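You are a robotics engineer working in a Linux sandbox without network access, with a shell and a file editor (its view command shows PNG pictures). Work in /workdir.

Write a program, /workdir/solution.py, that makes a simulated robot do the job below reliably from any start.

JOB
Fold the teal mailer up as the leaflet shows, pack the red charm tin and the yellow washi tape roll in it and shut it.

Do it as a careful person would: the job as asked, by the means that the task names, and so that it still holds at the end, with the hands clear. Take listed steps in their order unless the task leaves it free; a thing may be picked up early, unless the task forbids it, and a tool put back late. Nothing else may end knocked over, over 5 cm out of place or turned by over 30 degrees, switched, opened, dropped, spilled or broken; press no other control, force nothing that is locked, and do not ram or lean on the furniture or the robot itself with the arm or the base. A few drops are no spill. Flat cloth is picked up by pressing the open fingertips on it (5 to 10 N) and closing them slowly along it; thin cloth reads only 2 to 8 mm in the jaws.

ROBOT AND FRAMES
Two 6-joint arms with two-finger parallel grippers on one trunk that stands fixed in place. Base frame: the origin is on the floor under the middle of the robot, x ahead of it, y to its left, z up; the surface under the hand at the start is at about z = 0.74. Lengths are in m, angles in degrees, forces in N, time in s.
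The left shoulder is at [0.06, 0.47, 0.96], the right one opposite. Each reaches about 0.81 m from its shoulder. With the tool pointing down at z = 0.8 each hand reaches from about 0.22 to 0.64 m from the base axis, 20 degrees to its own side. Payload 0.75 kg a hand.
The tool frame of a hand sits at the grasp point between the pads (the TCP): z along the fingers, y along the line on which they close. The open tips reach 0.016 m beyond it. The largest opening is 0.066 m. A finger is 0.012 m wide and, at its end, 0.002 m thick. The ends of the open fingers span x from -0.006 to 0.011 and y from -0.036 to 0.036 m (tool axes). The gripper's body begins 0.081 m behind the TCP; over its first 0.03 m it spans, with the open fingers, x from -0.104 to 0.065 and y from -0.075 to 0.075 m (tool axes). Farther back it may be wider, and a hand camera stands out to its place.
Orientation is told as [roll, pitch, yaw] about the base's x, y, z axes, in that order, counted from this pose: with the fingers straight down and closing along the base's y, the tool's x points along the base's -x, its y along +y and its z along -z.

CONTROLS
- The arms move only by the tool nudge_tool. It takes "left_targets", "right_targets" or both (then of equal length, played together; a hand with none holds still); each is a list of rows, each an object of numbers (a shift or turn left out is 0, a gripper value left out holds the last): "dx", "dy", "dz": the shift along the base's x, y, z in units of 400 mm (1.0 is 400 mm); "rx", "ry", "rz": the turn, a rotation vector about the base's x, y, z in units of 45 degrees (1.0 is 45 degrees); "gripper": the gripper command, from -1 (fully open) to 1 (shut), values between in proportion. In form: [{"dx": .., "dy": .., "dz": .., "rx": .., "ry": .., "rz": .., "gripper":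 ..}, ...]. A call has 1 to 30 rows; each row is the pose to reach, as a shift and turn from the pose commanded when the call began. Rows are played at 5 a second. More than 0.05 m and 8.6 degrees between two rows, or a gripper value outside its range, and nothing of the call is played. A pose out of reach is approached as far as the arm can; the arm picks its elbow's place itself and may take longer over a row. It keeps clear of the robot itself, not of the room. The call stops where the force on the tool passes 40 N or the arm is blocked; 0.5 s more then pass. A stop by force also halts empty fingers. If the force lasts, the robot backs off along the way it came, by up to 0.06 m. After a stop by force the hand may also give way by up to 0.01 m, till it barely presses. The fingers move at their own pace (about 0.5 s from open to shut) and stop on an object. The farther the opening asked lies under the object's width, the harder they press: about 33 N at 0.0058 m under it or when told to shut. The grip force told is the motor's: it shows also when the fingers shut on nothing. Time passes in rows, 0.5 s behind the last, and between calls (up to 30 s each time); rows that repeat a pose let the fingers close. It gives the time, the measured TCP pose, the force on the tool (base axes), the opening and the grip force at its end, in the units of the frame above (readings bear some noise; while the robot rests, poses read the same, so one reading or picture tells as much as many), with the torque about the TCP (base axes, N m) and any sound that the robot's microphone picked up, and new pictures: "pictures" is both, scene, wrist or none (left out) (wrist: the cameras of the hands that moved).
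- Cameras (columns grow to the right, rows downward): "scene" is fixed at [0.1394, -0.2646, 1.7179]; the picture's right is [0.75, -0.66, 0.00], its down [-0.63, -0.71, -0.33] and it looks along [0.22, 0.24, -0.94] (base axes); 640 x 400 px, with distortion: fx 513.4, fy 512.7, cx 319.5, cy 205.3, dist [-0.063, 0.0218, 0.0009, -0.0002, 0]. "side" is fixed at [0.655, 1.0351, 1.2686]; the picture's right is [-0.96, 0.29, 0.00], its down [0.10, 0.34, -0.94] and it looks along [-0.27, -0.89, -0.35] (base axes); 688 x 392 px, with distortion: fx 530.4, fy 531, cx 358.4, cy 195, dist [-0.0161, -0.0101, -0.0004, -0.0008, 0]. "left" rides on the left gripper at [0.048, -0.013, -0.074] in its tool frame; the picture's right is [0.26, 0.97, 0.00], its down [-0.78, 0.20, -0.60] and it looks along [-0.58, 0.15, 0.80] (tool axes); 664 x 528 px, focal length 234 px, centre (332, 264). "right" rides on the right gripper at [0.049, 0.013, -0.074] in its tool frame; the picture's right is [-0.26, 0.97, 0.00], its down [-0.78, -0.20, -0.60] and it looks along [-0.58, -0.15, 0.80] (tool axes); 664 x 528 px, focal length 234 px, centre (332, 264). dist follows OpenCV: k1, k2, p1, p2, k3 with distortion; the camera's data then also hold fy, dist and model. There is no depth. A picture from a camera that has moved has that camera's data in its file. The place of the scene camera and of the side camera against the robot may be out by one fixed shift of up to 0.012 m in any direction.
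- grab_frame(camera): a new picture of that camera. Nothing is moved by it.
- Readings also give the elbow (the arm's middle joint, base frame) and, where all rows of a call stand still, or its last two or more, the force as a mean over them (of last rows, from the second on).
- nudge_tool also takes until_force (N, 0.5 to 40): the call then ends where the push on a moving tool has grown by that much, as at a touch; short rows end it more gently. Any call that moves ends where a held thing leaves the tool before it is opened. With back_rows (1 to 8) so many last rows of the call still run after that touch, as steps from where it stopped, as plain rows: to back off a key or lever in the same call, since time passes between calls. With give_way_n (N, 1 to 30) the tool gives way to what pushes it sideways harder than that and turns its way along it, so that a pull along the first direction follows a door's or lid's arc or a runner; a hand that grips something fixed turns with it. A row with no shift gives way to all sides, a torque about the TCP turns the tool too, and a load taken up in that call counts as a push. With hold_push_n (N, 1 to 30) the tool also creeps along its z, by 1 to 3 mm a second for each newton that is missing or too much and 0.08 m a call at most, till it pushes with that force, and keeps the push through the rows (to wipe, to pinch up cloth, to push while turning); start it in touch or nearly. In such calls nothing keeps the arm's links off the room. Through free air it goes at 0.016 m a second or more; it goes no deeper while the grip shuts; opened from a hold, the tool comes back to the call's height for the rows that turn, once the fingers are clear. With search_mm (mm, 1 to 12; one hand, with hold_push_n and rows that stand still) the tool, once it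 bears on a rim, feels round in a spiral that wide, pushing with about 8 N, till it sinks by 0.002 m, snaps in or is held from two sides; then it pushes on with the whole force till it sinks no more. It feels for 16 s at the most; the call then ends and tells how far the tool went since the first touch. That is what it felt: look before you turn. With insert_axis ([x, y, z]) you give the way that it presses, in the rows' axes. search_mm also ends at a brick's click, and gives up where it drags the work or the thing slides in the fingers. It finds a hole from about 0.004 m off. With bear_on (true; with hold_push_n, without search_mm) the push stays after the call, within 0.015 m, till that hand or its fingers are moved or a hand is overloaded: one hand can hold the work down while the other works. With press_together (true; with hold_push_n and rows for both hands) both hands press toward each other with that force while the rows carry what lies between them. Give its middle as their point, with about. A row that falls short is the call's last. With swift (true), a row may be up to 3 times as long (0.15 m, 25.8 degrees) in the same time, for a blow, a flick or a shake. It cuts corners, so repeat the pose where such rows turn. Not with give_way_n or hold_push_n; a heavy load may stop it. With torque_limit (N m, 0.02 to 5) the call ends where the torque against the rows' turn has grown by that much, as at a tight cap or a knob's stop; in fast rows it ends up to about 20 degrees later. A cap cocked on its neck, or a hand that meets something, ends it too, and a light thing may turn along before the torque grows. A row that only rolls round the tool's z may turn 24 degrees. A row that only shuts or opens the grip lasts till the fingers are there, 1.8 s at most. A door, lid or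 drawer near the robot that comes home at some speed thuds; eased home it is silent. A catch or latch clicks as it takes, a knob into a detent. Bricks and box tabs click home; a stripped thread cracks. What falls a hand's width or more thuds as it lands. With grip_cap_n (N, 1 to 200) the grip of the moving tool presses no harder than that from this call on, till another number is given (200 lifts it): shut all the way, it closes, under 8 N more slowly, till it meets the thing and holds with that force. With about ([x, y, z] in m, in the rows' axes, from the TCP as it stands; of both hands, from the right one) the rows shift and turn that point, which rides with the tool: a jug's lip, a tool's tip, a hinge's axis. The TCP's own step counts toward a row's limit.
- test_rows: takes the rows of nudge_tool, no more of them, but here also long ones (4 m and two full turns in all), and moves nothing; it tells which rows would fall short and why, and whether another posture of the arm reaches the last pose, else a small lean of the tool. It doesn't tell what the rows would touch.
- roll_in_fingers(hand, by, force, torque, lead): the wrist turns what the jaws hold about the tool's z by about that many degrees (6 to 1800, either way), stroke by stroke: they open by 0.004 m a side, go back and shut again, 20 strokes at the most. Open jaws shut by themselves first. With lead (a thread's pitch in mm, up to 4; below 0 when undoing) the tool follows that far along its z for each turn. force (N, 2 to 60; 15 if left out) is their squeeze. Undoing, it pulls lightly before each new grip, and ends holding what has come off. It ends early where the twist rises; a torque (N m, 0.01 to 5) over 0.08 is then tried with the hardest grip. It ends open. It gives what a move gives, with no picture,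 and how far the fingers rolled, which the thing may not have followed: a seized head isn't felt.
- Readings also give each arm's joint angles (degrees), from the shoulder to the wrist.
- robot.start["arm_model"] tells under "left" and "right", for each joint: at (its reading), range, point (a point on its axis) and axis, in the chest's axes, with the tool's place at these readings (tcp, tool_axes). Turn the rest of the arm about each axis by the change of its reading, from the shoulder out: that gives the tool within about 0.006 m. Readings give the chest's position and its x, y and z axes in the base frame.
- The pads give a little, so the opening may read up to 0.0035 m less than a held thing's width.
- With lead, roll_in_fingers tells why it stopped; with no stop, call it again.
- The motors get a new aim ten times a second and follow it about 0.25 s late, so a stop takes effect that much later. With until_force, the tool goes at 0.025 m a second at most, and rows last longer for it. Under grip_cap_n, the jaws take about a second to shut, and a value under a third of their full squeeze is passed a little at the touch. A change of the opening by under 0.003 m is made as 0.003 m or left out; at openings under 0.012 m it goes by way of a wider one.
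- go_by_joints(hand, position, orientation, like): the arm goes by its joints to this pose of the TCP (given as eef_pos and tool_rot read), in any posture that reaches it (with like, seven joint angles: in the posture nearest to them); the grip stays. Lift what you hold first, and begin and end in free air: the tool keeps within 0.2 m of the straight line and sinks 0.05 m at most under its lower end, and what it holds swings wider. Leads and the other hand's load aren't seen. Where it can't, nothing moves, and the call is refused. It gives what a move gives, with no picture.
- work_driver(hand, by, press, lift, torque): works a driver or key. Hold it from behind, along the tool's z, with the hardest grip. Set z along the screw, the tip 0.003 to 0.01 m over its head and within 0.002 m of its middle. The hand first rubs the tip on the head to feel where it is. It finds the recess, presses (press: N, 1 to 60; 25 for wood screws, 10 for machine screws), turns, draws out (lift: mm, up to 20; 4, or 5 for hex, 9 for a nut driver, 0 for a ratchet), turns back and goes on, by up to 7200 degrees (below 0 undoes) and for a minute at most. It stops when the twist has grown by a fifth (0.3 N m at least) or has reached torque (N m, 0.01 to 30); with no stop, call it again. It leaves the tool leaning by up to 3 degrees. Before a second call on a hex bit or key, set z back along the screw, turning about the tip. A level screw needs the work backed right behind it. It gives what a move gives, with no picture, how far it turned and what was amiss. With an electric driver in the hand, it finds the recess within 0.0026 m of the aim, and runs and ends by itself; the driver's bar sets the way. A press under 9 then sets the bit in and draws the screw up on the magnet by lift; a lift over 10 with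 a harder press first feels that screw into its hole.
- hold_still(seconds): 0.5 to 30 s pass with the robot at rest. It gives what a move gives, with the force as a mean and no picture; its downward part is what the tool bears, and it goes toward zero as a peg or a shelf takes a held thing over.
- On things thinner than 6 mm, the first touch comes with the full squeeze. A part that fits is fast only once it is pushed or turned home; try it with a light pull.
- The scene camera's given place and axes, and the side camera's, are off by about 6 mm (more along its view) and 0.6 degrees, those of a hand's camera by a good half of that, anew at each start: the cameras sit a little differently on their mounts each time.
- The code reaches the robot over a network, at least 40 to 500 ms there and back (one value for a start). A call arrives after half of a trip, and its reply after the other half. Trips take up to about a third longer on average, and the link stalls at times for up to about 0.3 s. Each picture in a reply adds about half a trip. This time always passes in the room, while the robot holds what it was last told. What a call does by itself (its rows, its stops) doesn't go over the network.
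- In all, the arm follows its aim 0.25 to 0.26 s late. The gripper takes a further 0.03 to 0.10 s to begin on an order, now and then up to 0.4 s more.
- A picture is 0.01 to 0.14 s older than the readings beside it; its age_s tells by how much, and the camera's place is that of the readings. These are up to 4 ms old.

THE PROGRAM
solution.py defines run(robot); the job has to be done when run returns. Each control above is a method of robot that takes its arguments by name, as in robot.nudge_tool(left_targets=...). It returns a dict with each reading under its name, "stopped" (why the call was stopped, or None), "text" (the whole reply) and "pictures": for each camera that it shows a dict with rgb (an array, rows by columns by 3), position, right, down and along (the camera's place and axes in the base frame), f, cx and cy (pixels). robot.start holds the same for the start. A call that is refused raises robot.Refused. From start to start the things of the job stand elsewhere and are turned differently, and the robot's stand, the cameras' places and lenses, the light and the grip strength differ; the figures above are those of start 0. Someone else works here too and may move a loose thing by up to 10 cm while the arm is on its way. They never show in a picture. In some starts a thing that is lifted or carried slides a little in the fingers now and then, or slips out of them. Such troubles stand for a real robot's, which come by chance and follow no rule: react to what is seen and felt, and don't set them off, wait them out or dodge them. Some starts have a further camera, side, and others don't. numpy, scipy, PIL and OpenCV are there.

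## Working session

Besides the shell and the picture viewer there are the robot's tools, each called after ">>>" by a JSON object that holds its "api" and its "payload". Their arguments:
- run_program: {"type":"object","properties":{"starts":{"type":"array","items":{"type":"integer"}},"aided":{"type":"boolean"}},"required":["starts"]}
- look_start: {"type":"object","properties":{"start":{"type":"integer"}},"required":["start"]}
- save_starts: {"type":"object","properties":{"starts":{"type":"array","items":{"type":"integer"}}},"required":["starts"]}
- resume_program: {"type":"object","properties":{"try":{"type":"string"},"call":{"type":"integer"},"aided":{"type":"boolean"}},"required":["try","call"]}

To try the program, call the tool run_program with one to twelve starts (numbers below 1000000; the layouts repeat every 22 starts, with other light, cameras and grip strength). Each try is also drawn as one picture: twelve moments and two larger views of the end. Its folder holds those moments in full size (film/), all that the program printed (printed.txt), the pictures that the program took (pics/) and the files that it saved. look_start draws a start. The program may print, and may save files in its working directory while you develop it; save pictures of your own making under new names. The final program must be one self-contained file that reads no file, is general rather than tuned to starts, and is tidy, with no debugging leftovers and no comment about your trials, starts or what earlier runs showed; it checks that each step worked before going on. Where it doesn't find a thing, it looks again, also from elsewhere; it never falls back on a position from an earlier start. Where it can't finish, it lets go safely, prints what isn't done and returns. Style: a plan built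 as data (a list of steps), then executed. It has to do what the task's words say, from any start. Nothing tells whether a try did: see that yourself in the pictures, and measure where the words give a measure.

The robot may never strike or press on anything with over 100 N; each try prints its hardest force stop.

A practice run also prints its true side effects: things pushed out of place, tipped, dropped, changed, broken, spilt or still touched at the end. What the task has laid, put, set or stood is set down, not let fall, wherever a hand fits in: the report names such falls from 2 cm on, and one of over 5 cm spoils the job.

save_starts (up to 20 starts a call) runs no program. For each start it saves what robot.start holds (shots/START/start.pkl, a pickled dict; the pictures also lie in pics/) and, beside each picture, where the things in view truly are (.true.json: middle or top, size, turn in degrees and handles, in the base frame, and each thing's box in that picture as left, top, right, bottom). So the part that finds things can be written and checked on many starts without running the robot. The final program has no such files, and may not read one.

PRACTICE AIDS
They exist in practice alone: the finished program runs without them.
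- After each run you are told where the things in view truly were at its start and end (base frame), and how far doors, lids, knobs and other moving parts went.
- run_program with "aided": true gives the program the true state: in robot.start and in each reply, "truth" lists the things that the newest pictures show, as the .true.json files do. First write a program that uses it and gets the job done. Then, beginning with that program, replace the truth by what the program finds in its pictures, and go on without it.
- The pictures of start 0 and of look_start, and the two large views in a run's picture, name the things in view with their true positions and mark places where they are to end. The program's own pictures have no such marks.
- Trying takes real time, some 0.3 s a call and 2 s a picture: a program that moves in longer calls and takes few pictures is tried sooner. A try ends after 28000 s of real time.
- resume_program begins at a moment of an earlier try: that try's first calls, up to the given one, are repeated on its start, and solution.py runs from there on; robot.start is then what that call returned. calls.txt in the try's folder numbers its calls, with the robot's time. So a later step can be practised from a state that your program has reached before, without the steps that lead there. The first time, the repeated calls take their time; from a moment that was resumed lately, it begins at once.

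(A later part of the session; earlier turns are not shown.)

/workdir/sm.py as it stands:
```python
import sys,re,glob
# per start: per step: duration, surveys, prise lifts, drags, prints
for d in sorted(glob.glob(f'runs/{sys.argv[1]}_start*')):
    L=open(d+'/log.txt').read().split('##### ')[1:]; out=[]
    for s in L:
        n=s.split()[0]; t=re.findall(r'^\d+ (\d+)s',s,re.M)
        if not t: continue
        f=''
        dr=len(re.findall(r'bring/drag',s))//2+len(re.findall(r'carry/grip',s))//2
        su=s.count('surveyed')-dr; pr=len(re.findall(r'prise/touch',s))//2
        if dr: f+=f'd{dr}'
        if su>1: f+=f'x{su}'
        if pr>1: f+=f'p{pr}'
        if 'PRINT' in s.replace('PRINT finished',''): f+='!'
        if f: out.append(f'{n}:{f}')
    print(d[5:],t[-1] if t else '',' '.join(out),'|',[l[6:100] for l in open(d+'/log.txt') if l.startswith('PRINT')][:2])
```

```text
truly, parts that move: teal mailer right outer wall turns from 90 (shut) to 0 (open) degrees: -0 at the start, -0.1 to 90.5 on the way, 89.5 at the end; teal mailer right wall top turns from 90 (shut) to 0 (open) degrees: 0 at the start, -0.5 to 99.6 on the way, 93 at the end; teal mailer right inner wall turns from 90 (shut) to 0 (open) degrees: 0 at the start, 0 to 105.4 on the way, 86.3 at the end; teal mailer right front ear turns from 90 (shut) to 0 (open) degrees: -0 at the start, -27.7 to 161.7 on the way, 89.5 at the end; teal mailer right back ear turns from 90 (shut) to 0 (open) degrees: 0 at the start, -23.2 to 147.4 on the way, 89.5 at the end; teal mailer left inner wall turns from 90 (shut) to 0 (open) degrees: 0 at the start, 0 to 110.7 on the way, 87.9 at the end; teal mailer left wall top turns from 90 (shut) to 0 (open) degrees: 0 at the start, -0.5 to 97.9 on the way, 91.4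 at the end; teal mailer left outer wall turns from 90 (shut) to 0 (open) degrees: -0 at the start, -0.1 to 90.7 on the way, 89.5 at the end
finished

start 103: the program ran to its end; ended at 956 s after 523 calls; force stops 0; side effects: none; picture: runs/079_start103/film.png
truly, at the start (base frame, m): teal mailer middle [0.265, -0.03, 0.741], turned -78.0 degrees; red charm tin middle [0.351, -0.346, 0.749], turned -56.0 degrees; teal mailer inside top [0.269, -0.029, 0.743], turned -78.0 degrees; yellow washi tape roll middle [0.336, 0.278, 0.748], turned -79.0 degrees; teal mailer right inner wall middle [0.302, -0.21, 0.741], turned to 0.0 degrees (shut 90.0, open 0.0); teal mailer right wall top middle [0.295, -0.178, 0.741], turned to 0.0 degrees (shut 90.0, open 0.0); teal mailer right outer wall middle [0.289, -0.146, 0.741], turned to -0.0 degrees (shut 90.0, open 0.0); teal mailer right back ear middle [0.37, -0.121, 0.741], turned to 0.0 degrees (shut 90.0, open 0.0); teal mailer left back ear middle [0.326, 0.094, 0.741], turned to 0.0 degrees (shut 90.0, open 0.0); teal mailer left lid wing middle [0.413, 0.101, 0.741], turned to 0.0 degrees (shut 90.0, open 0.0); teal mailer right lid wing middle [0.453, -0.093, 0.741], turned to 0.0 degrees (shut 90.0, open 0.0); teal mailer right front ear middle [0.204, -0.155, 0.741], turned to -0.0 degrees (shut 90.0, open 0.0); teal mailer left outer wall middle [0.241, 0.086, 0.741], turned to -0.0 degrees (shut 90.0, open 0.0); teal mailer back wall middle [0.349, -0.013, 0.741], turned to -0.0 degrees (shut 90.0, open 0.0); teal mailer left wall top middle [0.235, 0.118, 0.741], turned to 0.0 degrees (shut 90.0, open 0.0); teal mailer left inner wall middle [0.228, 0.149, 0.741], turned to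 0.0 degrees (shut 90.0, open 0.0)
truly, at the end (base frame, m): teal mailer middle [0.343, -0.01, 0.741], turned -89.0 degrees; red charm tin middle [0.352, -0.037, 0.752], turned 4.0 degrees; teal mailer inside top [0.347, -0.01, 0.743], turned -89.0 degrees; yellow washi tape roll middle [0.343, 0.025, 0.751], turned -71.0 degrees; teal mailer right wall top middle [0.345, -0.095, 0.8], turned to 93.8 degrees (shut 90.0, open 0.0); teal mailer left wall top middle [0.341, 0.076, 0.8], turned to 90.9 degrees (shut 90.0, open 0.0); teal mailer right outer wall middle [0.345, -0.098, 0.771], turned to 89.6 degrees (shut 90.0, open 0.0); teal mailer right front ear middle [0.313, -0.095, 0.77], turned to 89.5 degrees (shut 90.0, open 0.0); teal mailer right inner wall middle [0.344, -0.091, 0.771], turned to 85.5 degrees (shut 90.0, open 0.0); teal mailer right lid wing middle [0.345, -0.085, 0.777], turned to 94.2 degrees (shut 90.0, open 0.0); teal mailer left outer wall middle [0.341, 0.079, 0.771], turned to 89.5 degrees (shut 90.0, open 0.0); teal mailer right back ear middle [0.376, -0.094, 0.769], turned to 89.5 degrees (shut 90.0, open 0.0); teal mailer left inner wall middle [0.341, 0.072, 0.771], turned to 88.4 degrees (shut 90.0, open 0.0); teal mailer left front ear middle [0.309, 0.075, 0.77], turned to 89.5 degrees (shut 90.0, open 0.0); teal mailer left back ear middle [0.372, 0.076, 0.769], turned to 89.5 degrees (shut 90.0, open 0.0); teal mailer left lid wing middle [0.342, 0.066, 0.777], turned to 92.5 degrees (shut 90.0, open 0.0)
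truly, parts that move: teal mailer right inner wall turns from 90 (shut) to 0 (open) degrees: 0 at the start, 0 to 109.4 on the way, 85.5 at the end; teal mailer right wall top turns from 90 (shut) to 0 (open) degrees: 0 at the start, -0.5 to 99.5 on the way, 93.8 at the end; teal mailer right outer wall turns from 90 (shut) to 0 (open) degrees: -0 at the start, -0.1 to 90.5 on the way, 89.6 at the end; teal mailer right back ear turns from 90 (shut) to 0 (open) degrees: 0 at the start, -23.8 to 149.8 on the way, 89.5 at the end; teal mailer left back ear turns from 90 (shut) to 0 (open) degrees: 0 at the start, -21.8 to 148.3 on the way, 89.5 at the end; teal mailer left lid wing turns from 90 (shut) to 0 (open) degrees: 0 at the start, 0 to 158 on the way, 92.5 at the end; teal mailer right lid wing turns from 90 (shut) to 0 (open) degrees: 0 at the start, -0.1 to 160.9 on the way, 94.2 at the end; teal mailer right front ear turns from 90 (shut) to 0 (open) degrees: -0 at the start, -38.8 to 160.5 on the way, 89.5 at the end
finished

start 104: the program ran to its end; ended at 966 s after 512 calls; force stops 0; side effects: none; picture: runs/079_start104/film.png
truly, at the start (base frame, m): teal mailer middle [0.349, 0.088, 0.741], turned -80.0 degrees; red charm tin middle [0.438, -0.181, 0.749], turned -80.0 degrees; teal mailer inside top [0.353, 0.089, 0.743], turned -80.0 degrees; yellow washi tape roll middle [0.427, 0.418, 0.748], turned -81.0 degrees; teal mailer right inner wall middle [0.382, -0.092, 0.741], turned to 0.0 degrees (shut 90.0, open 0.0); teal mailer right wall top middle [0.376, -0.061, 0.741], turned to 0.0 degrees (shut 90.0, open 0.0); teal mailer right outer wall middle [0.37, -0.028, 0.741], turned to -0.0 degrees (shut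 90.0, open 0.0); teal mailer right front ear middle [0.285, -0.035, 0.741], turned to -0.0 degrees (shut 90.0, open 0.0); teal mailer left wall top middle [0.322, 0.236, 0.741], turned to 0.0 degrees (shut 90.0, open 0.0); teal mailer left outer wall middle [0.328, 0.204, 0.741], turned to -0.0 degrees (shut 90.0, open 0.0); teal mailer left inner wall middle [0.317, 0.268, 0.741], turned to 0.0 degrees (shut 90.0, open 0.0); teal mailer left back ear middle [0.413, 0.211, 0.741], turned to 0.0 degrees (shut 90.0, open 0.0); teal mailer left front ear middle [0.246, 0.181, 0.741], turned to -0.0 degrees (shut 90.0, open 0.0); teal mailer right back ear middle [0.452, -0.005, 0.741], turned to 0.0 degrees (shut 90.0, open 0.0); teal mailer back wall middle [0.434, 0.103, 0.741], turned to -0.0 degrees (shut 90.0, open 0.0); teal mailer left lid wing middle [0.5, 0.215, 0.741], turned to 0.0 degrees (shut 90.0, open 0.0)
truly, at the end (base frame, m): teal mailer middle [0.349, 0.0, 0.741], turned -87.0 degrees; red charm tin middle [0.353, -0.03, 0.752], turned 6.0 degrees; teal mailer inside top [0.353, 0.0, 0.743], turned -87.0 degrees; yellow washi tape roll middle [0.346, 0.036, 0.751], turned -80.0 degrees; teal mailer right wall top middle [0.353, -0.085, 0.8], turned to 92.2 degrees (shut 90.0, open 0.0); teal mailer left wall top middle [0.345, 0.085, 0.8], turned to 92.6 degrees (shut 90.0, open 0.0); teal mailer right outer wall middle [0.353, -0.088, 0.771], turned to 89.5 degrees (shut 90.0, open 0.0); teal mailer left outer wall middle [0.345, 0.088, 0.771], turned to 89.5 degrees (shut 90.0, open 0.0); teal mailer right front ear middle [0.321, -0.087, 0.77], turned to 89.5 degrees (shut 90.0, open 0.0); teal mailer right inner wall middle [0.353, -0.081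, 0.771], turned to 87.1 degrees (shut 90.0, open 0.0); teal mailer right lid wing middle [0.353, -0.075, 0.777], turned to 94.7 degrees (shut 90.0, open 0.0); teal mailer left inner wall middle [0.345, 0.081, 0.771], turned to 86.7 degrees (shut 90.0, open 0.0); teal mailer left back ear middle [0.376, 0.086, 0.769], turned to 89.5 degrees (shut 90.0, open 0.0); teal mailer left front ear middle [0.313, 0.084, 0.77], turned to 89.5 degrees (shut 90.0, open 0.0); teal mailer left lid wing middle [0.346, 0.076, 0.777], turned to 93.0 degrees (shut 90.0, open 0.0); teal mailer right back ear middle [0.384, -0.084, 0.769], turned to 89.5 degrees (shut 90.0, open 0.0)
truly, parts that move: teal mailer right inner wall turns from 90 (shut) to 0 (open) degrees: 0 at the start, 0 to 105.7 on the way, 87.1 at the end; teal mailer right wall top turns from 90 (shut) to 0 (open) degrees: 0 at the start, -0.6 to 99.4 on the way, 92.2 at the end; teal mailer right outer wall turns from 90 (shut) to 0 (open) degrees: -0 at the start, -0.1 to 90.5 on the way, 89.5 at the end; teal mailer right front ear turns from 90 (shut) to 0 (open) degrees: -0 at the start, -38.9 to 162.4 on the way, 89.5 at the end; teal mailer left wall top turns from 90 (shut) to 0 (open) degrees: 0 at the start, -0.6 to 96.6 on the way, 92.6 at the end; teal mailer left outer wall turns from 90 (shut) to 0 (open) degrees: -0 at the start, -0.1 to 90.6 on the way, 89.5 at the end; teal mailer left inner wall turns from 90 (shut) to 0 (open) degrees: 0 at the start, 0 to 110.8 on the way, 86.7 at the end; teal mailer left back ear turns from 90 (shut) to 0 (open) degrees: 0 at the start, -22.6 to 145.2 on the way, 89.5 at the end
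finished

start 105: the program ran to its end; ended at 1227 s after 621 calls; force stops 0; side effects: none; picture: runs/079_start105/film.png
truly, at the start (base frame, m): teal mailer middle [0.31, -0.105, 0.741], turned -86.0 degrees; red charm tin middle [0.399, -0.434, 0.749], turned -114.0 degrees; teal mailer inside top [0.314, -0.105, 0.743], turned -86.0 degrees; yellow washi tape roll middle [0.414, 0.204, 0.748], turned -90.0 degrees; teal mailer right inner wall middle [0.322, -0.288, 0.741], turned to 0.0 degrees (shut 90.0, open 0.0); teal mailer right wall top middle [0.32, -0.256, 0.741], turned to 0.0 degrees (shut 90.0, open 0.0); teal mailer right back ear middle [0.402, -0.209, 0.741], turned to 0.0 degrees (shut 90.0, open 0.0); teal mailer right outer wall middle [0.318, -0.223, 0.741], turned to -0.0 degrees (shut 90.0, open 0.0); teal mailer right lid wing middle [0.487, -0.192, 0.741], turned to 0.0 degrees (shut 90.0, open 0.0); teal mailer right front ear middle [0.233, -0.221, 0.741], turned to -0.0 degrees (shut 90.0, open 0.0); teal mailer left inner wall middle [0.297, 0.077, 0.741], turned to 0.0 degrees (shut 90.0, open 0.0); teal mailer left wall top middle [0.299, 0.045, 0.741], turned to 0.0 degrees (shut 90.0, open 0.0); teal mailer left outer wall middle [0.302, 0.012, 0.741], turned to -0.0 degrees (shut 90.0, open 0.0); teal mailer left back ear middle [0.387, 0.01, 0.741], turned to 0.0 degrees (shut 90.0, open 0.0); teal mailer back wall middle [0.396, -0.1, 0.741], turned to -0.0 degrees (shut 90.0, open 0.0); teal mailer left lid wing middle [0.474, 0.005, 0.741], turned to 0.0 degrees (shut 90.0, open 0.0)
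truly, at the end (base frame, m): teal mailer middle [0.346, -0.005, 0.741], turned -88.0 degrees; red charm tin middle [0.347, -0.039, 0.752], turned 2.0 degrees; teal mailer inside top [0.35, -0.005, 0.743], turned -88.0 degrees; yellow washi tape roll middle [0.346, 0.028, 0.751], turned -75.0 degrees; teal mailer left wall top middle [0.344, 0.08, 0.801], turned to 89.5 degrees (shut 90.0, open 0.0); teal mailer right wall top middle [0.349, -0.09, 0.8], turned to 92.9 degrees (shut 90.0, open 0.0); teal mailer left outer wall middle [0.344, 0.084, 0.771], turned to 89.5 degrees (shut 90.0, open 0.0); teal mailer right outer wall middle [0.349, -0.093, 0.771], turned to 89.5 degrees (shut 90.0, open 0.0); teal mailer right front ear middle [0.317, -0.091, 0.77], turned to 89.5 degrees (shut 90.0, open 0.0); teal mailer left front ear middle [0.312, 0.079, 0.77], turned to 89.5 degrees (shut 90.0, open 0.0); teal mailer left inner wall middle [0.344, 0.077, 0.772], turned to 89.8 degrees (shut 90.0, open 0.0); teal mailer right inner wall middle [0.349, -0.086, 0.771], turned to 86.4 degrees (shut 90.0, open 0.0); teal mailer left lid wing middle [0.345, 0.071, 0.777], turned to 92.9 degrees (shut 90.0, open 0.0); teal mailer right lid wing middle [0.349, -0.08, 0.777], turned to 93.3 degrees (shut 90.0, open 0.0); teal mailer left back ear middle [0.375, 0.081, 0.769], turned to 89.5 degrees (shut 90.0, open 0.0); teal mailer right back ear middle [0.38, -0.089, 0.769], turned to 89.5 degrees (shut 90.0, open 0.0)
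truly, parts that move: teal mailer right inner wall turns from 90 (shut) to 0 (open) degrees: 0 at the start, -0.1 to 110.1 on the way, 86.4 at the end; teal mailer right wall top turns from 90 (shut) to 0 (open) degrees: 0 at the start, -0.6 to 99.5 on the way, 92.9 at the end; teal mailer right back ear turns from 90 (shut) to 0 (open) degrees: 0 at the start, -22.6 to 146.6 on the way, 89.5 at the end; teal mailer right outer wall turns from 90 (shut) to 0 (open) degrees: -0 at the start, -0.1 to 90.5 on the way, 89.5 at the end; teal mailer right lid wing turns from 90 (shut) to 0 (open) degrees: 0 at the start, 0 to 159.2 on the way, 93.3 at the end; teal mailer right front ear turns from 90 (shut) to 0 (open) degrees: -0 at the start, -19.6 to 162.2 on the way, 89.5 at the end; teal mailer left inner wall turns from 90 (shut) to 0 (open) degrees: 0 at the start, 0 to 111.1 on the way, 89.8 at the end; teal mailer left wall top turns from 90 (shut) to 0 (open) degrees: 0 at the start, -0.6 to 97.3 on the way, 89.5 at the end
roll the right side wall in: the right inner would not come off the table
finished

start 106: the program ran to its end; ended at 853 s after 496 calls; force stops 0; side effects: none; picture: runs/079_start106/film.png
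truly, at the start (base frame, m): teal mailer middle [0.248, 0.009, 0.741], turned -98.0 degrees; red charm tin middle [0.378, -0.346, 0.749], turned -76.0 degrees; teal mailer inside top [0.252, 0.008, 0.743], turned -98.0 degrees; yellow washi tape roll middle [0.348, 0.338, 0.748], turned -62.0 degrees; teal mailer left back ear middle [0.348, 0.105, 0.741], turned to 0.0 degrees (shut 90.0, open 0.0); teal mailer left outer wall middle [0.265, 0.125, 0.741], turned to -0.0 degrees (shut 90.0, open 0.0); teal mailer left wall top middle [0.27, 0.158, 0.741], turned to 0.0 degrees (shut 90.0, open 0.0); teal mailer left inner wall middle [0.274, 0.19, 0.741], turned to 0.0 degrees (shut 90.0, open 0.0); teal mailer left lid wing middle [0.432, 0.082, 0.741], turned to 0.0 degrees (shut 90.0, open 0.0); teal mailer back wall middle [0.334, -0.004, 0.741], turned to -0.0 degrees (shut 90.0, open 0.0); teal mailer left front ear middle [0.18, 0.129, 0.741], turned to -0.0 degrees (shut 90.0, open 0.0); teal mailer right outer wall middle [0.232, -0.108, 0.741], turned to -0.0 degrees (shut 90.0, open 0.0); teal mailer right back ear middle [0.317, -0.112, 0.741], turned to 0.0 degrees (shut 90.0, open 0.0); teal mailer right wall top middle [0.227, -0.141, 0.741], turned to 0.0 degrees (shut 90.0, open 0.0); teal mailer lid middle [0.417, -0.015, 0.741], turned to -0.0 degrees (shut 90.0, open 0.0); teal mailer right inner wall middle [0.223, -0.173, 0.741], turned to 0.0 degrees (shut 90.0, open 0.0)
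truly, at the end (base frame, m): teal mailer middle [0.348, -0.003, 0.741], turned -89.0 degrees; red charm tin middle [0.353, -0.035, 0.752], turned 3.0 degrees; teal mailer inside top [0.352, -0.003, 0.743], turned -89.0 degrees; yellow washi tape roll middle [0.348, 0.03, 0.751], turned -60.0 degrees; teal mailer right wall top middle [0.349, -0.088, 0.8], turned to 91.8 degrees (shut 90.0, open 0.0); teal mailer left wall top middle [0.346, 0.082, 0.8], turned to 93.4 degrees (shut 90.0, open 0.0); teal mailer right outer wall middle [0.349, -0.092, 0.771], turned to 89.5 degrees (shut 90.0, open 0.0); teal mailer left outer wall middle [0.346, 0.085, 0.771], turned to 89.5 degrees (shut 90.0, open 0.0); teal mailer right inner wall middle [0.349, -0.085, 0.771], turned to 87.5 degrees (shut 90.0, open 0.0); teal mailer right lid wing middle [0.349, -0.079, 0.777], turned to 92.6 degrees (shut 90.0, open 0.0); teal mailer left front ear middle [0.314, 0.081, 0.77], turned to 89.5 degrees (shut 90.0, open 0.0); teal mailer right back ear middle [0.38, -0.088, 0.769], turned to 89.5 degrees (shut 90.0, open 0.0); teal mailer left inner wall middle [0.346, 0.078, 0.771], turned to 85.9 degrees (shut 90.0, open 0.0); teal mailer left lid wing middle [0.347, 0.073, 0.777], turned to 92.7 degrees (shut 90.0, open 0.0); teal mailer left back ear middle [0.377, 0.082, 0.769], turned to 89.5 degrees (shut 90.0, open 0.0); teal mailer lid middle [0.348, -0.003, 0.798], turned to 91.2 degrees (shut 90.0, open 0.0)
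truly, parts that move: teal mailer left back ear turns from 90 (shut) to 0 (open) degrees: 0 at the start, -21.8 to 150.3 on the way, 89.5 at the end; teal mailer left outer wall turns from 90 (shut) to 0 (open) degrees: -0 at the start, -0.1 to 90.9 on the way, 89.5 at the end; teal mailer left wall top turns from 90 (shut) to 0 (open) degrees: 0 at the start, -0.6 to 98.4 on the way, 93.4 at the end; teal mailer left inner wall turns from 90 (shut) to 0 (open) degrees: 0 at the start, 0 to 106.8 on the way, 85.9 at the end; teal mailer left lid wing turns from 90 (shut) to 0 (open) degrees: 0 at the start, 0 to 158.7 on the way, 92.7 at the end; teal mailer back wall turns from 90 (shut) to 0 (open) degrees: -0 at the start, -0 to 145.6 on the way, 91.2 at the end; teal mailer left front ear turns from 90 (shut) to 0 (open) degrees: -0 at the start, -38.6 to 161.1 on the way, 89.5 at the end; teal mailer right outer wall turns from 90 (shut) to 0 (open) degrees: -0 at the start, -0.1 to 90.5 on the way, 89.5 at the end
finished

start 107: the program ran to its end; ended at 1041 s after 510 calls; force stops 0; side effects: none; picture: runs/079_start107/film.png
truly, at the start (base frame, m): teal mailer middle [0.351, 0.036, 0.741], turned -95.0 degrees; red charm tin middle [0.399, -0.3, 0.749], turned -104.0 degrees; teal mailer inside top [0.355, 0.035, 0.743], turned -95.0 degrees; yellow washi tape roll middle [0.412, 0.369, 0.748], turned -105.0 degrees; teal mailer right outer wall middle [0.341, -0.082, 0.741], turned to -0.0 degrees (shut 90.0, open 0.0); teal mailer right wall top middle [0.338, -0.115, 0.741], turned to 0.0 degrees (shut 90.0, open 0.0); teal mailer right inner wall middle [0.336, -0.147, 0.741], turned to 0.0 degrees (shut 90.0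, open 0.0); teal mailer left outer wall middle [0.361, 0.153, 0.741], turned to -0.0 degrees (shut 90.0, open 0.0); teal mailer left front ear middle [0.275, 0.152, 0.741], turned to -0.0 degrees (shut 90.0, open 0.0); teal mailer right back ear middle [0.426, -0.081, 0.741], turned to 0.0 degrees (shut 90.0, open 0.0); teal mailer left wall top middle [0.363, 0.186, 0.741], turned to 0.0 degrees (shut 90.0, open 0.0); teal mailer right front ear middle [0.257, -0.067, 0.741], turned to -0.0 degrees (shut 90.0, open 0.0); teal mailer left inner wall middle [0.366, 0.218, 0.741], turned to 0.0 degrees (shut 90.0, open 0.0); teal mailer left back ear middle [0.444, 0.138, 0.741], turned to 0.0 degrees (shut 90.0, open 0.0); teal mailer front wall middle [0.265, 0.043, 0.741], turned to 0.0 degrees (shut 90.0, open 0.0); teal mailer back wall middle [0.437, 0.029, 0.741], turned to -0.0 degrees (shut 90.0, open 0.0)
truly, at the end (base frame, m): teal mailer middle [0.353, -0.002, 0.741], turned -91.0 degrees; red charm tin middle [0.357, -0.031, 0.752], turned -1.0 degrees; teal mailer inside top [0.357, -0.002, 0.743], turned -91.0 degrees; yellow washi tape roll middle [0.355, 0.031, 0.751], turned -104.0 degrees; teal mailer right wall top middle [0.353, -0.087, 0.8], turned to 92.0 degrees (shut 90.0, open 0.0); teal mailer left wall top middle [0.354, 0.083, 0.8], turned to 92.7 degrees (shut 90.0, open 0.0); teal mailer right outer wall middle [0.353, -0.09, 0.771], turned to 89.5 degrees (shut 90.0, open 0.0); teal mailer left outer wall middle [0.354, 0.087, 0.771], turned to 89.5 degrees (shut 90.0, open 0.0); teal mailer right front ear middle [0.321, -0.087, 0.77], turned to 89.5 degrees (shut 90.0, open 0.0); teal mailer left front ear middle [0.322, 0.084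, 0.77], turned to 89.5 degrees (shut 90.0, open 0.0); teal mailer right inner wall middle [0.353, -0.083, 0.771], turned to 87.3 degrees (shut 90.0, open 0.0); teal mailer right lid wing middle [0.353, -0.079, 0.776], turned to 90.4 degrees (shut 90.0, open 0.0); teal mailer left inner wall middle [0.354, 0.08, 0.771], turned to 86.6 degrees (shut 90.0, open 0.0); teal mailer left lid wing middle [0.355, 0.074, 0.777], turned to 93.9 degrees (shut 90.0, open 0.0); teal mailer right back ear middle [0.384, -0.087, 0.769], turned to 89.5 degrees (shut 90.0, open 0.0); teal mailer left back ear middle [0.385, 0.083, 0.769], turned to 89.5 degrees (shut 90.0, open 0.0)
truly, parts that move: teal mailer right outer wall turns from 90 (shut) to 0 (open) degrees: -0 at the start, -0.1 to 90.5 on the way, 89.5 at the end; teal mailer right wall top turns from 90 (shut) to 0 (open) degrees: 0 at the start, -0.5 to 99.5 on the way, 92 at the end; teal mailer right inner wall turns from 90 (shut) to 0 (open) degrees: 0 at the start, 0 to 106.7 on the way, 87.3 at the end; teal mailer left outer wall turns from 90 (shut) to 0 (open) degrees: -0 at the start, -0.1 to 91 on the way, 89.5 at the end; teal mailer left front ear turns from 90 (shut) to 0 (open) degrees: -0 at the start, -25.8 to 158.7 on the way, 89.5 at the end; teal mailer right back ear turns from 90 (shut) to 0 (open) degrees: 0 at the start, -20.7 to 143.4 on the way, 89.5 at the end; teal mailer left wall top turns from 90 (shut) to 0 (open) degrees: 0 at the start, -0.5 to 96.6 on the way, 92.7 at the end; teal mailer right front ear turns from 90 (shut) to 0 (open) degrees: -0 at the start, -23.4 to 160 on the way, 89.5 at the end
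finished

start 108: the program ran to its end; ended at 927 s after 530 calls; force stops 0; side effects: none; picture: runs/079_start108/film.png
truly, at the start (base frame, m): teal mailer middle [0.298, -0.004, 0.741], turned -97.0 degrees; red charm tin middle [0.331, -0.314, 0.749], turned -78.0 degrees; teal mailer inside top [0.302, -0.004, 0.743], turned -97.0 degrees; yellow washi tape roll middle [0.397, 0.328, 0.748], turned -63.0 degrees; teal mailer right back ear middle [0.368, -0.123, 0.741], turned to 0.0 degrees (shut 90.0, open 0.0); teal mailer right outer wall middle [0.283, -0.121, 0.741], turned to -0.0 degrees (shut 90.0, open 0.0); teal mailer right wall top middle [0.279, -0.153, 0.741], turned to 0.0 degrees (shut 90.0, open 0.0); teal mailer right inner wall middle [0.275, -0.185, 0.741], turned to 0.0 degrees (shut 90.0, open 0.0); teal mailer left outer wall middle [0.312, 0.113, 0.741], turned to -0.0 degrees (shut 90.0, open 0.0); teal mailer left front ear middle [0.227, 0.116, 0.741], turned to -0.0 degrees (shut 90.0, open 0.0); teal mailer left wall top middle [0.317, 0.146, 0.741], turned to 0.0 degrees (shut 90.0, open 0.0); teal mailer back wall middle [0.383, -0.015, 0.741], turned to -0.0 degrees (shut 90.0, open 0.0); teal mailer right lid wing middle [0.455, -0.123, 0.741], turned to 0.0 degrees (shut 90.0, open 0.0); teal mailer left inner wall middle [0.321, 0.178, 0.741], turned to 0.0 degrees (shut 90.0, open 0.0); teal mailer right front ear middle [0.2, -0.102, 0.741], turned to -0.0 degrees (shut 90.0, open 0.0); teal mailer front wall middle [0.213, 0.007, 0.741], turned to 0.0 degrees (shut 90.0, open 0.0)
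truly, at the end (base frame, m): teal mailer middle [0.354, -0.001, 0.741], turned -87.0 degrees; red charm tin middle [0.358, -0.033, 0.752], turned -175.0 degrees; teal mailer inside top [0.358, -0.001, 0.743], turned -87.0 degrees; yellow washi tape roll middle [0.352, 0.032, 0.751], turned -62.0 degrees; teal mailer right wall top middle [0.358, -0.087, 0.8], turned to 93.2 degrees (shut 90.0, open 0.0); teal mailer left wall top middle [0.35, 0.084, 0.8], turned to 91.4 degrees (shut 90.0, open 0.0); teal mailer right outer wall middle [0.358, -0.09, 0.771], turned to 89.5 degrees (shut 90.0, open 0.0); teal mailer left outer wall middle [0.35, 0.087, 0.771], turned to 89.5 degrees (shut 90.0, open 0.0); teal mailer right front ear middle [0.326, -0.088, 0.77], turned to 89.5 degrees (shut 90.0, open 0.0); teal mailer right inner wall middle [0.358, -0.083, 0.771], turned to 86.1 degrees (shut 90.0, open 0.0); teal mailer left inner wall middle [0.35, 0.08, 0.771], turned to 87.9 degrees (shut 90.0, open 0.0); teal mailer left front ear middle [0.318, 0.082, 0.77], turned to 89.5 degrees (shut 90.0, open 0.0); teal mailer right lid wing middle [0.358, -0.077, 0.777], turned to 92.6 degrees (shut 90.0, open 0.0); teal mailer left lid wing middle [0.351, 0.074, 0.777], turned to 92.9 degrees (shut 90.0, open 0.0); teal mailer left back ear middle [0.381, 0.085, 0.769], turned to 89.5 degrees (shut 90.0, open 0.0); teal mailer right back ear middle [0.389, -0.085, 0.769], turned to 89.5 degrees (shut 90.0, open 0.0)
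truly, parts that move: teal mailer right back ear turns from 90 (shut) to 0 (open) degrees: 0 at the start, -22.5 to 145.3 on the way, 89.5 at the end; teal mailer right outer wall turns from 90 (shut) to 0 (open) degrees: -0 at the start, -0.1 to 90.5 on the way, 89.5 at the end; teal mailer right wall top turns from 90 (shut) to 0 (open) degrees: 0 at the start, -0.5 to 99.5 on the way, 93.2 at the end; teal mailer right inner wall turns from 90 (shut) to 0 (open) degrees: 0 at the start, 0 to 105.3 on the way, 86.1 at the end; teal mailer left outer wall turns from 90 (shut) to 0 (open) degrees: -0 at the start, -0.1 to 91.3 on the way, 89.5 at the end; teal mailer left front ear turns from 90 (shut) to 0 (open) degrees: -0 at the start, -23.7 to 161.4 on the way, 89.5 at the end; teal mailer left wall top turns from 90 (shut) to 0 (open) degrees: 0 at the start, -0.5 to 97.5 on the way, 91.4 at the end; teal mailer back wall turns from 90 (shut) to 0 (open) degrees: -0 at the start, -0 to 145.3 on the way, 90.9 at the end
finished

start 109: the program ran to its end; ended at 1067 s after 508 calls; force stops 0; side effects: none; picture: runs/079_start109/film.png
truly, at the start (base frame, m): teal mailer middle [0.249, -0.054, 0.741], turned -106.0 degrees; red charm tin middle [0.372, -0.353, 0.749], turned -59.0 degrees; teal mailer inside top [0.253, -0.055, 0.743], turned -106.0 degrees; yellow washi tape roll middle [0.368, 0.278, 0.748], turned -88.0 degrees; teal mailer right lid wing middle [0.387, -0.196, 0.741], turned to 0.0 degrees (shut 90.0, open 0.0); teal mailer tuck flap middle [0.491, -0.123, 0.741], turned to -0.0 degrees (shut 90.0, open 0.0); teal mailer right back ear middle [0.3, -0.183, 0.741], turned to 0.0 degrees (shut 90.0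, open 0.0); teal mailer lid middle [0.413, -0.101, 0.741], turned to -0.0 degrees (shut 90.0, open 0.0); teal mailer left outer wall middle [0.281, 0.06, 0.741], turned to -0.0 degrees (shut 90.0, open 0.0); teal mailer left wall top middle [0.29, 0.091, 0.741], turned to 0.0 degrees (shut 90.0, open 0.0); teal mailer left inner wall middle [0.299, 0.122, 0.741], turned to 0.0 degrees (shut 90.0, open 0.0); teal mailer left back ear middle [0.361, 0.029, 0.741], turned to 0.0 degrees (shut 90.0, open 0.0); teal mailer left front ear middle [0.198, 0.075, 0.741], turned to -0.0 degrees (shut 90.0, open 0.0); teal mailer back wall middle [0.332, -0.077, 0.741], turned to -0.0 degrees (shut 90.0, open 0.0); teal mailer front wall middle [0.167, -0.03, 0.741], turned to 0.0 degrees (shut 90.0, open 0.0); teal mailer right inner wall middle [0.199, -0.23, 0.741], turned to 0.0 degrees (shut 90.0, open 0.0)
truly, at the end (base frame, m): teal mailer middle [0.349, -0.005, 0.741], turned -88.0 degrees; red charm tin middle [0.355, -0.035, 0.752], turned 6.0 degrees; teal mailer inside top [0.353, -0.005, 0.743], turned -88.0 degrees; yellow washi tape roll middle [0.348, 0.029, 0.751], turned -76.0 degrees; teal mailer right wall top middle [0.353, -0.091, 0.8], turned to 93.1 degrees (shut 90.0, open 0.0); teal mailer left wall top middle [0.345, 0.08, 0.8], turned to 91.8 degrees (shut 90.0, open 0.0); teal mailer right outer wall middle [0.353, -0.094, 0.771], turned to 89.5 degrees (shut 90.0, open 0.0); teal mailer right inner wall middle [0.352, -0.087, 0.771], turned to 86.2 degrees (shut 90.0, open 0.0); teal mailer right lid wing middle [0.353, -0.082, 0.776], turned to 91.5 degrees (shut 90.0, open 0.0); teal mailer right back ear middle [0.384, -0.089, 0.769], turned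 to 89.5 degrees (shut 90.0, open 0.0); teal mailer left outer wall middle [0.345, 0.083, 0.771], turned to 89.5 degrees (shut 90.0, open 0.0); teal mailer left inner wall middle [0.346, 0.076, 0.771], turned to 87.5 degrees (shut 90.0, open 0.0); teal mailer left front ear middle [0.314, 0.078, 0.77], turned to 89.5 degrees (shut 90.0, open 0.0); teal mailer left back ear middle [0.376, 0.081, 0.769], turned to 89.5 degrees (shut 90.0, open 0.0); teal mailer left lid wing middle [0.346, 0.07, 0.777], turned to 92.9 degrees (shut 90.0, open 0.0); teal mailer lid middle [0.349, -0.005, 0.798], turned to 91.3 degrees (shut 90.0, open 0.0)
truly, parts that move: teal mailer right lid wing turns from 90 (shut) to 0 (open) degrees: 0 at the start, 0 to 155.8 on the way, 91.5 at the end; teal mailer tuck flap turns from 90 (shut) to 0 (open) degrees: -0 at the start, -0.6 to 112.6 on the way, 88 at the end; teal mailer right back ear turns from 90 (shut) to 0 (open) degrees: 0 at the start, -18.3 to 148.7 on the way, 89.5 at the end; teal mailer lid turns from 90 (shut) to 0 (open) degrees: -0 at the start, -4 to 91.5 on the way, 91.3 at the end; teal mailer left outer wall turns from 90 (shut) to 0 (open) degrees: -0 at the start, -0.1 to 90.8 on the way, 89.5 at the end; teal mailer left wall top turns from 90 (shut) to 0 (open) degrees: 0 at the start, -0.5 to 95.1 on the way, 91.8 at the end; teal mailer left inner wall turns from 90 (shut) to 0 (open) degrees: 0 at the start, 0 to 107.4 on the way, 87.5 at the end; teal mailer left back ear turns from 90 (shut) to 0 (open) degrees: 0 at the start, -14.6 to 147.4 on the way, 89.5 at the end
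finished
```

```bash
cd /workdir && python3 sm.py 079
```

```text
079_start100  4:d1 6:d1 11:p2 12:p2 13:d1 | ['finished\n']
079_start101  4:d1 6:d1 13:d1 | ['finished\n']
079_start102  4:d1 6:d1 13:d1 | ['finished\n']
079_start103  4:d1 6:d1 12:d1 13:d1 | ['finished\n']
079_start104  4:d3 6:d1 13:d1 | ['finished\n']
079_start105  4:d3 6:d1 12:d2x2p7! 13:d1 | ['roll the right side wall in: the right inner would not come off the table\n', 'finished\n']
079_start106  4:d1 6:d1 13:d1 | ['finished\n']
079_start107  4:d1 6:d1 13:d1 | ['finished\n']
079_start108  4:d1 6:d1 11:d1 13:d1 | ['finished\n']
079_start109  4:d1 6:d1 13:d1 | ['finished\n']
```

```bash
cd /workdir; awk "/##### 12 /{f=1;print;next} /#####/{f=0} f" runs/079_start105/log.txt | grep -E "prise|LOOK|PRINT" | grep -v "jump" | sed -e 's/carry_out\///; s/ w0 / /g; s/  */ /g; s/ err / e/; s/, /,/g; s/raise_side\///' | cut -c1-120 | head -90
```

```text
328 LOOK slr 411,0,0 e[7.4,5.3,0.1] ag [0.8,0.81,0.87] 0.8s 
334 LOOK r 411,-1,0 e[6.1,5.9,0.1] ag [0.94] 0.8s tR=-0(0) iR=-0(1)
335 669s prise l:e(0,0,0) 21N r:e(-1,0,0) w66 3N | -6,-6,0 | 
336 670s prise/touch l:e(0,0,0) 19N r:e(-1,1,0) w66 4N | -6,-6,0 | 
337 672s prise/touch l:e(0,0,0) 18N r:e(-1,1,3) w66 23N | -6,-6,0 | 
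338 674s prise l:e(-4,-7,0) 8N r:e(1,2,0) w66 18N | -7,-7,0 | iR=0 
339 676s prise l:e(-5,-7,0) 12N r:e(2,-2,2) w66 7N | -7,-5,0 | oR=3 tR=5 iR=4 
340 677s prise l:e(-5,-7,0) 16N r:e(2,-2,2) w66 8N | -7,-5,0 | tR=10 iR=10 
341 679s prise l:e(-5,-7,0) 16N r:e(2,-1,1) w66 8N | -7,-5,0 | tR=16 iR=15 
342 681s prise l:e(-5,-7,0) 17N r:e(1,-2,2) w66 7N | -7,-5,0 | oR=9 tR=25 
343 683s prise l:e(-5,-7,0) 18N r:e(0,0,1) w66 10N | -7,-5,0 | oR=0 tR=8 iR=-0 
344 LOOK r 410,-1,1 e[6.4,5.2,0.6] ag [0.93] 0.8s tR=-7(8) iR=15(-0)
345 686s prise l:e(-5,-7,0) 18N r:e(-1,0,1) w66 7N | -6,-5,-1 | 
346 687s prise/touch l:e(-5,-7,0) 17N r:e(1,-2,1) w66 3N | -6,-5,-1 | 
347 688s prise/touch l:e(-5,-7,0) 17N r:e(-1,0,1) w66 18N | -6,-5,-1 | 
348 690s prise l:e(-5,-7,0) 10N r:e(-1,0,0) w66 17N | -6,-5,-1 | 
349 692s prise l:e(-5,-8,0) 15N r:e(2,-7,5) w66 7N | -6,-5,-1 | tR=16 iR=6 
350 694s prise l:e(-5,-8,0) 14N r:e(2,-7,5) w66 6N | -6,-5,-1 | oR=6 tR=19 iR=8 
351 696s prise l:e(-5,-8,0) 14N r:e(1,-5,2) w66 7N | -6,-5,-1 | oR=9 tR=20 
352 698s prise l:e(-5,-8,0) 15N r:e(1,-4,2) w66 6N | -6,-5,-1 | oR=12 tR=25 iR=12 
353 700s prise l:e(-5,-8,0) 18N r:e(-1,0,0) w66 6N | -6,-5,-1 | oR=0 tR=8 iR=-0 
354 LOOK r 410,0,0 e[6.2,5.5,0.4] ag [0.9] 0.7s tR=-11(8) iR=18(-0)
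355 702s prise l:e(-5,-8,0) 17N r:e(-1,1,-1) w66 4N | -6,-6,0 | 
356 703s prise/touch l:e(-5,-8,0) 16N r:e(0,0,1) w66 3N | -6,-6,0 | 
357 705s prise/touch l:e(-5,-8,0) 17N r:e(-2,1,1) w66 20N | -6,-6,0 | 
358 707s prise l:e(-5,-9,0) 11N r:e(0,0,0) w66 17N | -6,-6,0 | 
359 709s prise l:e(-5,-8,0) 13N r:e(1,-4,3) w66 7N | -6,-6,0 | tR=17 iR=6 
360 711s prise l:e(-5,-8,0) 14N r:e(2,-6,5) w66 7N | -6,-6,0 | oR=5 tR=20 iR=9 
361 712s prise l:e(-5,-8,0) 13N r:e(1,-5,3) w66 6N | -6,-6,0 | oR=9 
362 714s prise l:e(-5,-8,0) 14N r:e(1,-4,2) w66 6N | -6,-6,0 | oR=12 tR=26 iR=12 
363 717s prise l:e(-5,-8,0) 18N r:e(-1,1,-1) w66 10N | -6,-6,0 | oR=0 tR=9 iR=-0 
364 LOOK r 410,-1,0 e[6.0,5.5,0.3] ag [0.89] 0.8s tR=-12(9) iR=19(-0)
365 719s prise l:e(-5,-8,0) 19N r:e(0,0,1) w66 7N | -6,-5,0 | 
366 720s prise/touch l:e(-5,-8,0) 19N r:e(1,-1,1) w66 3N | -6,-4,0 | 
367 722s prise/touch l:e(-5,-8,0) 18N r:e(-1,2,1) w66 20N | -6,-4,0 | 
368 724s prise l:e(-5,-8,0) 10N r:e(-1,-1,0) w66 14N | -6,-5,0 | 
369 725s prise l:e(-5,-9,0) 12N r:e(1,-5,5) w66 7N | -6,-4,0 | tR=19 iR=7 
370 727s prise l:e(-5,-9,0) 15N r:e(-3,-10,4) w66 5N | -6,-4,0 | oR=8 
371 729s prise l:e(-5,-9,0) 12N r:e(-3,-8,1) w66 6N | -6,-4,0 | oR=12 tR=21 
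372 731s prise l:e(-5,-9,0) 14N r:e(-3,-6,1) w66 6N | -6,-4,0 | oR=15 tR=24 iR=11 
373 733s prise l:e(-5,-8,0) 15N r:e(1,0,0) w66 11N | -6,-4,0 | oR=0 tR=9 iR=-0 
PRINT roll the right side wall in: the right inner would not come off the table
383 LOOK slr 404,38,-2 e[7.4,5.9,0.6] ag [0.85,0.81,0.83] 8.3s oR=3(0) tR=-14(9) iR=20(-0)
395 LOOK slr 411,0,0 e[7.5,5.1,0.1] ag [0.79,0.84,0.9] 0.9s tR=-13(9) iR=20(-0)
401 LOOK r 410,-1,0 e[5.9,5.6,0.1] ag [0.92] 0.8s oR=3(0) tR=-12(9) iR=18(-0)
402 793s prise l:e(0,0,0) 23N r:e(0,-1,2) w66 5N | -6,-6,0 | 
403 794s prise/touch l:e(0,0,0) 23N r:e(0,0,1) w66 4N | -6,-6,0 | 
404 795s prise/touch l:e(0,0,0) 22N r:e(-1,2,3) w66 24N | -6,-6,0 | 
405 797s prise l:e(-2,-6,0) 12N r:e(1,2,0) w66 16N | -6,-8,0 | 
406 799s prise l:e(-3,-7,0) 13N r:e(1,-5,4) w66 7N | -6,-7,0 | tR=18 iR=7 
407 801s prise l:e(-3,-7,0) 13N r:e(1,-7,4) w66 7N | -6,-7,0 | oR=2 tR=22 iR=10 
408 803s prise l:e(-3,-7,0) 14N r:e(-3,-8,2) w66 6N | -6,-7,0 | oR=13 tR=20 iR=8 
409 805s prise l:e(-3,-7,0) 13N r:e(-3,-6,1) w66 6N | -6,-7,0 | oR=15 tR=24 iR=11 
410 807s prise l:e(-3,-6,0) 15N r:e(0,0,0) w66 9N | -6,-7,0 | oR=0 tR=9 iR=0 
411 LOOK r 410,-3,0 e[6.2,5.4,0.4] ag [0.93] 0.9s oR=4(0) tR=-13(9) iR=19(0)
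412 810s prise l:e(-3,-6,0) 15N r:e(1,0,1) w66 5N | -6,-5,0 | 
413 811s prise/touch l:e(-3,-6,0) 16N r:e(2,-1,1) w66 4N | -6,-5,0 | 
414 812s prise/touch l:e(-3,-6,0) 14N r:e(0,0,1) w66 18N | -6,-5,0 | 
415 814s prise l:e(-3,-7,0) 8N r:e(-1,-2,0) w66 14N | -6,-4,0 | 
416 816s prise l:e(-3,-8,0) 12N r:e(1,-4,3) w66 8N | -6,-4,0 | tR=18 iR=7 
417 818s prise l:e(-3,-8,0) 10N r:e(-1,-9,4) w66 6N | -6,-4,0 | oR=8 
418 820s prise l:e(-3,-8,0) 13N r:e(-2,-8,2) w66 5N | -6,-4,0 | oR=12 tR=21 iR=9 
419 822s prise l:e(-3,-7,0) 11N r:e(-2,-7,2) w66 6N | -6,-4,0 | oR=15 tR=25 iR=12 
420 824s prise l:e(-3,-7,0) 17N r:e(1,0,1) w66 10N | -6,-4,0 | oR=1 tR=10 iR=0 
421 LOOK r 410,-1,0 e[6.2,4.5,0.4] ag [0.92] 0.8s oR=4(1) tR=-14(10) iR=20(0)
422 826s prise l:e(-3,-7,0) 16N r:e(0,0,1) w66 7N | -6,-5,0 | 
423 827s prise/touch l:e(-3,-7,0) 16N r:e(1,-2,2) w66 5N | -6,-5,0 | 
424 829s prise/touch l:e(-3,-7,0) 16N r:e(-1,0,1) w66 20N | -6,-5,0 | 
425 831s prise l:e(-4,-8,0) 9N r:e(-1,-1,0) w66 15N | -7,-6,0 | 
426 833s prise l:e(-4,-8,0) 12N r:e(-3,-11,6) w66 6N | -7,-6,0 | oR=8 tR=18 iR=6 
427 834s prise l:e(-4,-8,0) 11N r:e(-4,-12,4) w66 7N | -7,-6,0 | oR=13 
428 836s prise l:e(-4,-8,0) 13N r:e(-5,-10,0) w66 6N | -7,-6,0 | oR=15 tR=20 
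429 838s prise l:e(-4,-8,0) 12N r:e(-4,-8,0) w66 6N | -7,-6,0 | oR=19 tR=23 iR=10 
430 840s prise l:e(-4,-8,0) 16N r:e(0,0,1) w66 8N | -7,-6,0 | oR=3 tR=10 iR=0 
431 LOOK r 410,-2,0 e[6.8,5.1,0.4] ag [0.9] 0.6s tR=-12(10) iR=22(0)
452 LOOK r 415,-3,1 e[6.4,4.2,0.8] ag [0.84] 0.2s tR=90(70) iR=90(106)
455 LOOK r 417,-5,2 e[7.4,4.1,0.6] ag [0.95] 0.2s tR=90(74) iR=90(107)
461 LOOK r 418,-5,1 e[6.9,4.5,1.2] ag [0.77] 0.3s Lid=5(-0) tR=90(82) iR=90(97) wR=-8(0)
471 LOOK slr 419,-6,0 e[8.6,5.4,0.5] ag [0.72,0.76,0.75] 0.7s oR=90(90) tR=90(93) iR=90(86) wR=-4(0)
```

```bash
cd /workdir && for k in 11 12; do awk "/##### $k /{f=1;print;next} /#####/{f=0} f" runs/079_start100/log.txt | grep -E "prise" | grep -v "jump" | sed -e 's/carry_out\///; s/ w0 / /g; s/  */ /g; s/ err / e/; s/, /,/g; s/raise_side\///' | cut -c1-120 | head -20; done
```

```text
244 484s prise l:e(1,1,-1) w66 4N r:e(1,-1,0) 24N | -6,1,1 | 
245 486s prise/touch l:e(1,0,-2) w66 3N r:e(1,-1,0) 24N | -6,1,1 | 
246 487s prise/touch l:e(1,3,2) w66 21N r:e(1,-1,0) 24N | -5,1,1 | 
247 489s prise l:e(-1,1,0) w66 17N r:e(-1,-5,0) 13N | -6,2,1 | 
248 491s prise l:e(2,-1,3) w66 7N r:e(-2,-6,0) 14N | -5,1,0 | tL=7 iL=7 
249 492s prise l:e(2,0,2) w66 8N r:e(-2,-6,0) 15N | -5,1,0 | tL=11 iL=11 
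250 494s prise l:e(2,-1,2) w66 8N r:e(-2,-6,0) 15N | -5,1,0 | tL=17 iL=21 
251 496s prise l:e(-7,-12,3) w66 5N r:e(-2,-6,0) 16N | -5,1,0 | tL=2 iL=7 
252 498s prise l:e(-1,0,1) w66 9N r:e(-2,-6,0) 18N | -5,1,0 | 
254 501s prise l:e(0,2,1) w66 6N r:e(-2,-6,0) 17N | -6,0,0 | 
255 502s prise/touch l:e(-1,1,1) w66 5N r:e(-2,-6,0) 17N | -6,0,0 | 
256 503s prise/touch l:e(-2,2,1) w66 23N r:e(-2,-6,0) 15N | -6,0,0 | 
257 505s prise l:e(-1,-2,0) w66 13N r:e(-3,-7,0) 12N | -7,0,0 | 
258 507s prise l:e(1,-6,6) w66 5N r:e(-4,-9,0) 11N | -7,0,0 | tL=11 iL=18 
259 508s prise l:e(1,-6,4) w66 6N r:e(-4,-9,0) 12N | -7,0,0 | oL=5 
260 510s prise l:e(0,-5,3) w66 7N r:e(-4,-9,0) 15N | -7,0,0 | oL=8 tL=14 iL=22 
261 512s prise l:e(0,-4,3) w66 4N r:e(-4,-9,0) 13N | -7,0,0 | oL=12 tL=16 iL=25 
262 514s prise l:e(-1,0,1) w66 8N r:e(-4,-9,0) 15N | -7,0,0 | oL=0 tL=3 iL=8 
310 602s prise l:e(0,0,0) 19N r:e(0,0,0) w66 3N | -6,1,0 | 
311 603s prise/touch l:e(0,0,0) 20N r:e(0,-1,1) w66 3N | -6,1,0 | 
312 604s prise/touch l:e(1,0,0) 19N r:e(-1,0,3) w66 23N | -6,1,0 | 
313 606s prise l:e(-2,-5,0) 13N r:e(-1,1,0) w66 15N | -7,-1,0 | 
314 608s prise l:e(-3,-6,0) 11N r:e(0,-2,3) w66 10N | -7,1,0 | B=88 oR=3 tR=5 iR=4 
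315 610s prise l:e(-3,-6,0) 12N r:e(0,-1,3) w66 9N | -7,1,0 | tR=10 iR=10 
316 611s prise l:e(-3,-6,0) 13N r:e(0,0,1) w66 8N | -7,1,0 | tR=15 iR=15 
317 613s prise l:e(-3,-6,0) 15N r:e(0,-2,0) w66 6N | -7,1,0 | oR=7 tR=27 
318 615s prise l:e(-3,-6,0) 16N r:e(0,0,1) w66 10N | -7,1,0 | oR=0 tR=9 iR=1 
320 618s prise l:e(-3,-6,0) 16N r:e(-2,1,2) w66 3N | -7,1,1 | 
321 619s prise/touch l:e(-3,-6,0) 17N r:e(-2,1,0) w66 3N | -7,1,1 | 
322 620s prise/touch l:e(-3,-6,0) 16N r:e(-1,1,1) w66 22N | -7,1,1 | 
323 622s prise l:e(-3,-7,0) 11N r:e(-2,-2,0) w66 16N | -7,1,1 | 
324 624s prise l:e(-3,-7,0) 14N r:e(0,-3,3) w66 7N | -7,1,1 | tR=17 iR=7 
325 626s prise l:e(-3,-7,0) 14N r:e(-3,-9,3) w66 6N | -7,1,1 | oR=6 tR=21 iR=10 
326 627s prise l:e(-3,-7,0) 14N r:e(-3,-8,1) w66 6N | -7,1,0 | oR=9 tR=24 
327 629s prise l:e(-3,-7,0) 15N r:e(-3,-7,0) w66 6N | -7,1,1 | oR=12 tR=28 iR=14 
328 631s prise l:e(-3,-6,0) 18N r:e(-1,-1,1) w66 11N | -8,1,1 | oR=0 tR=10 iR=1 
```

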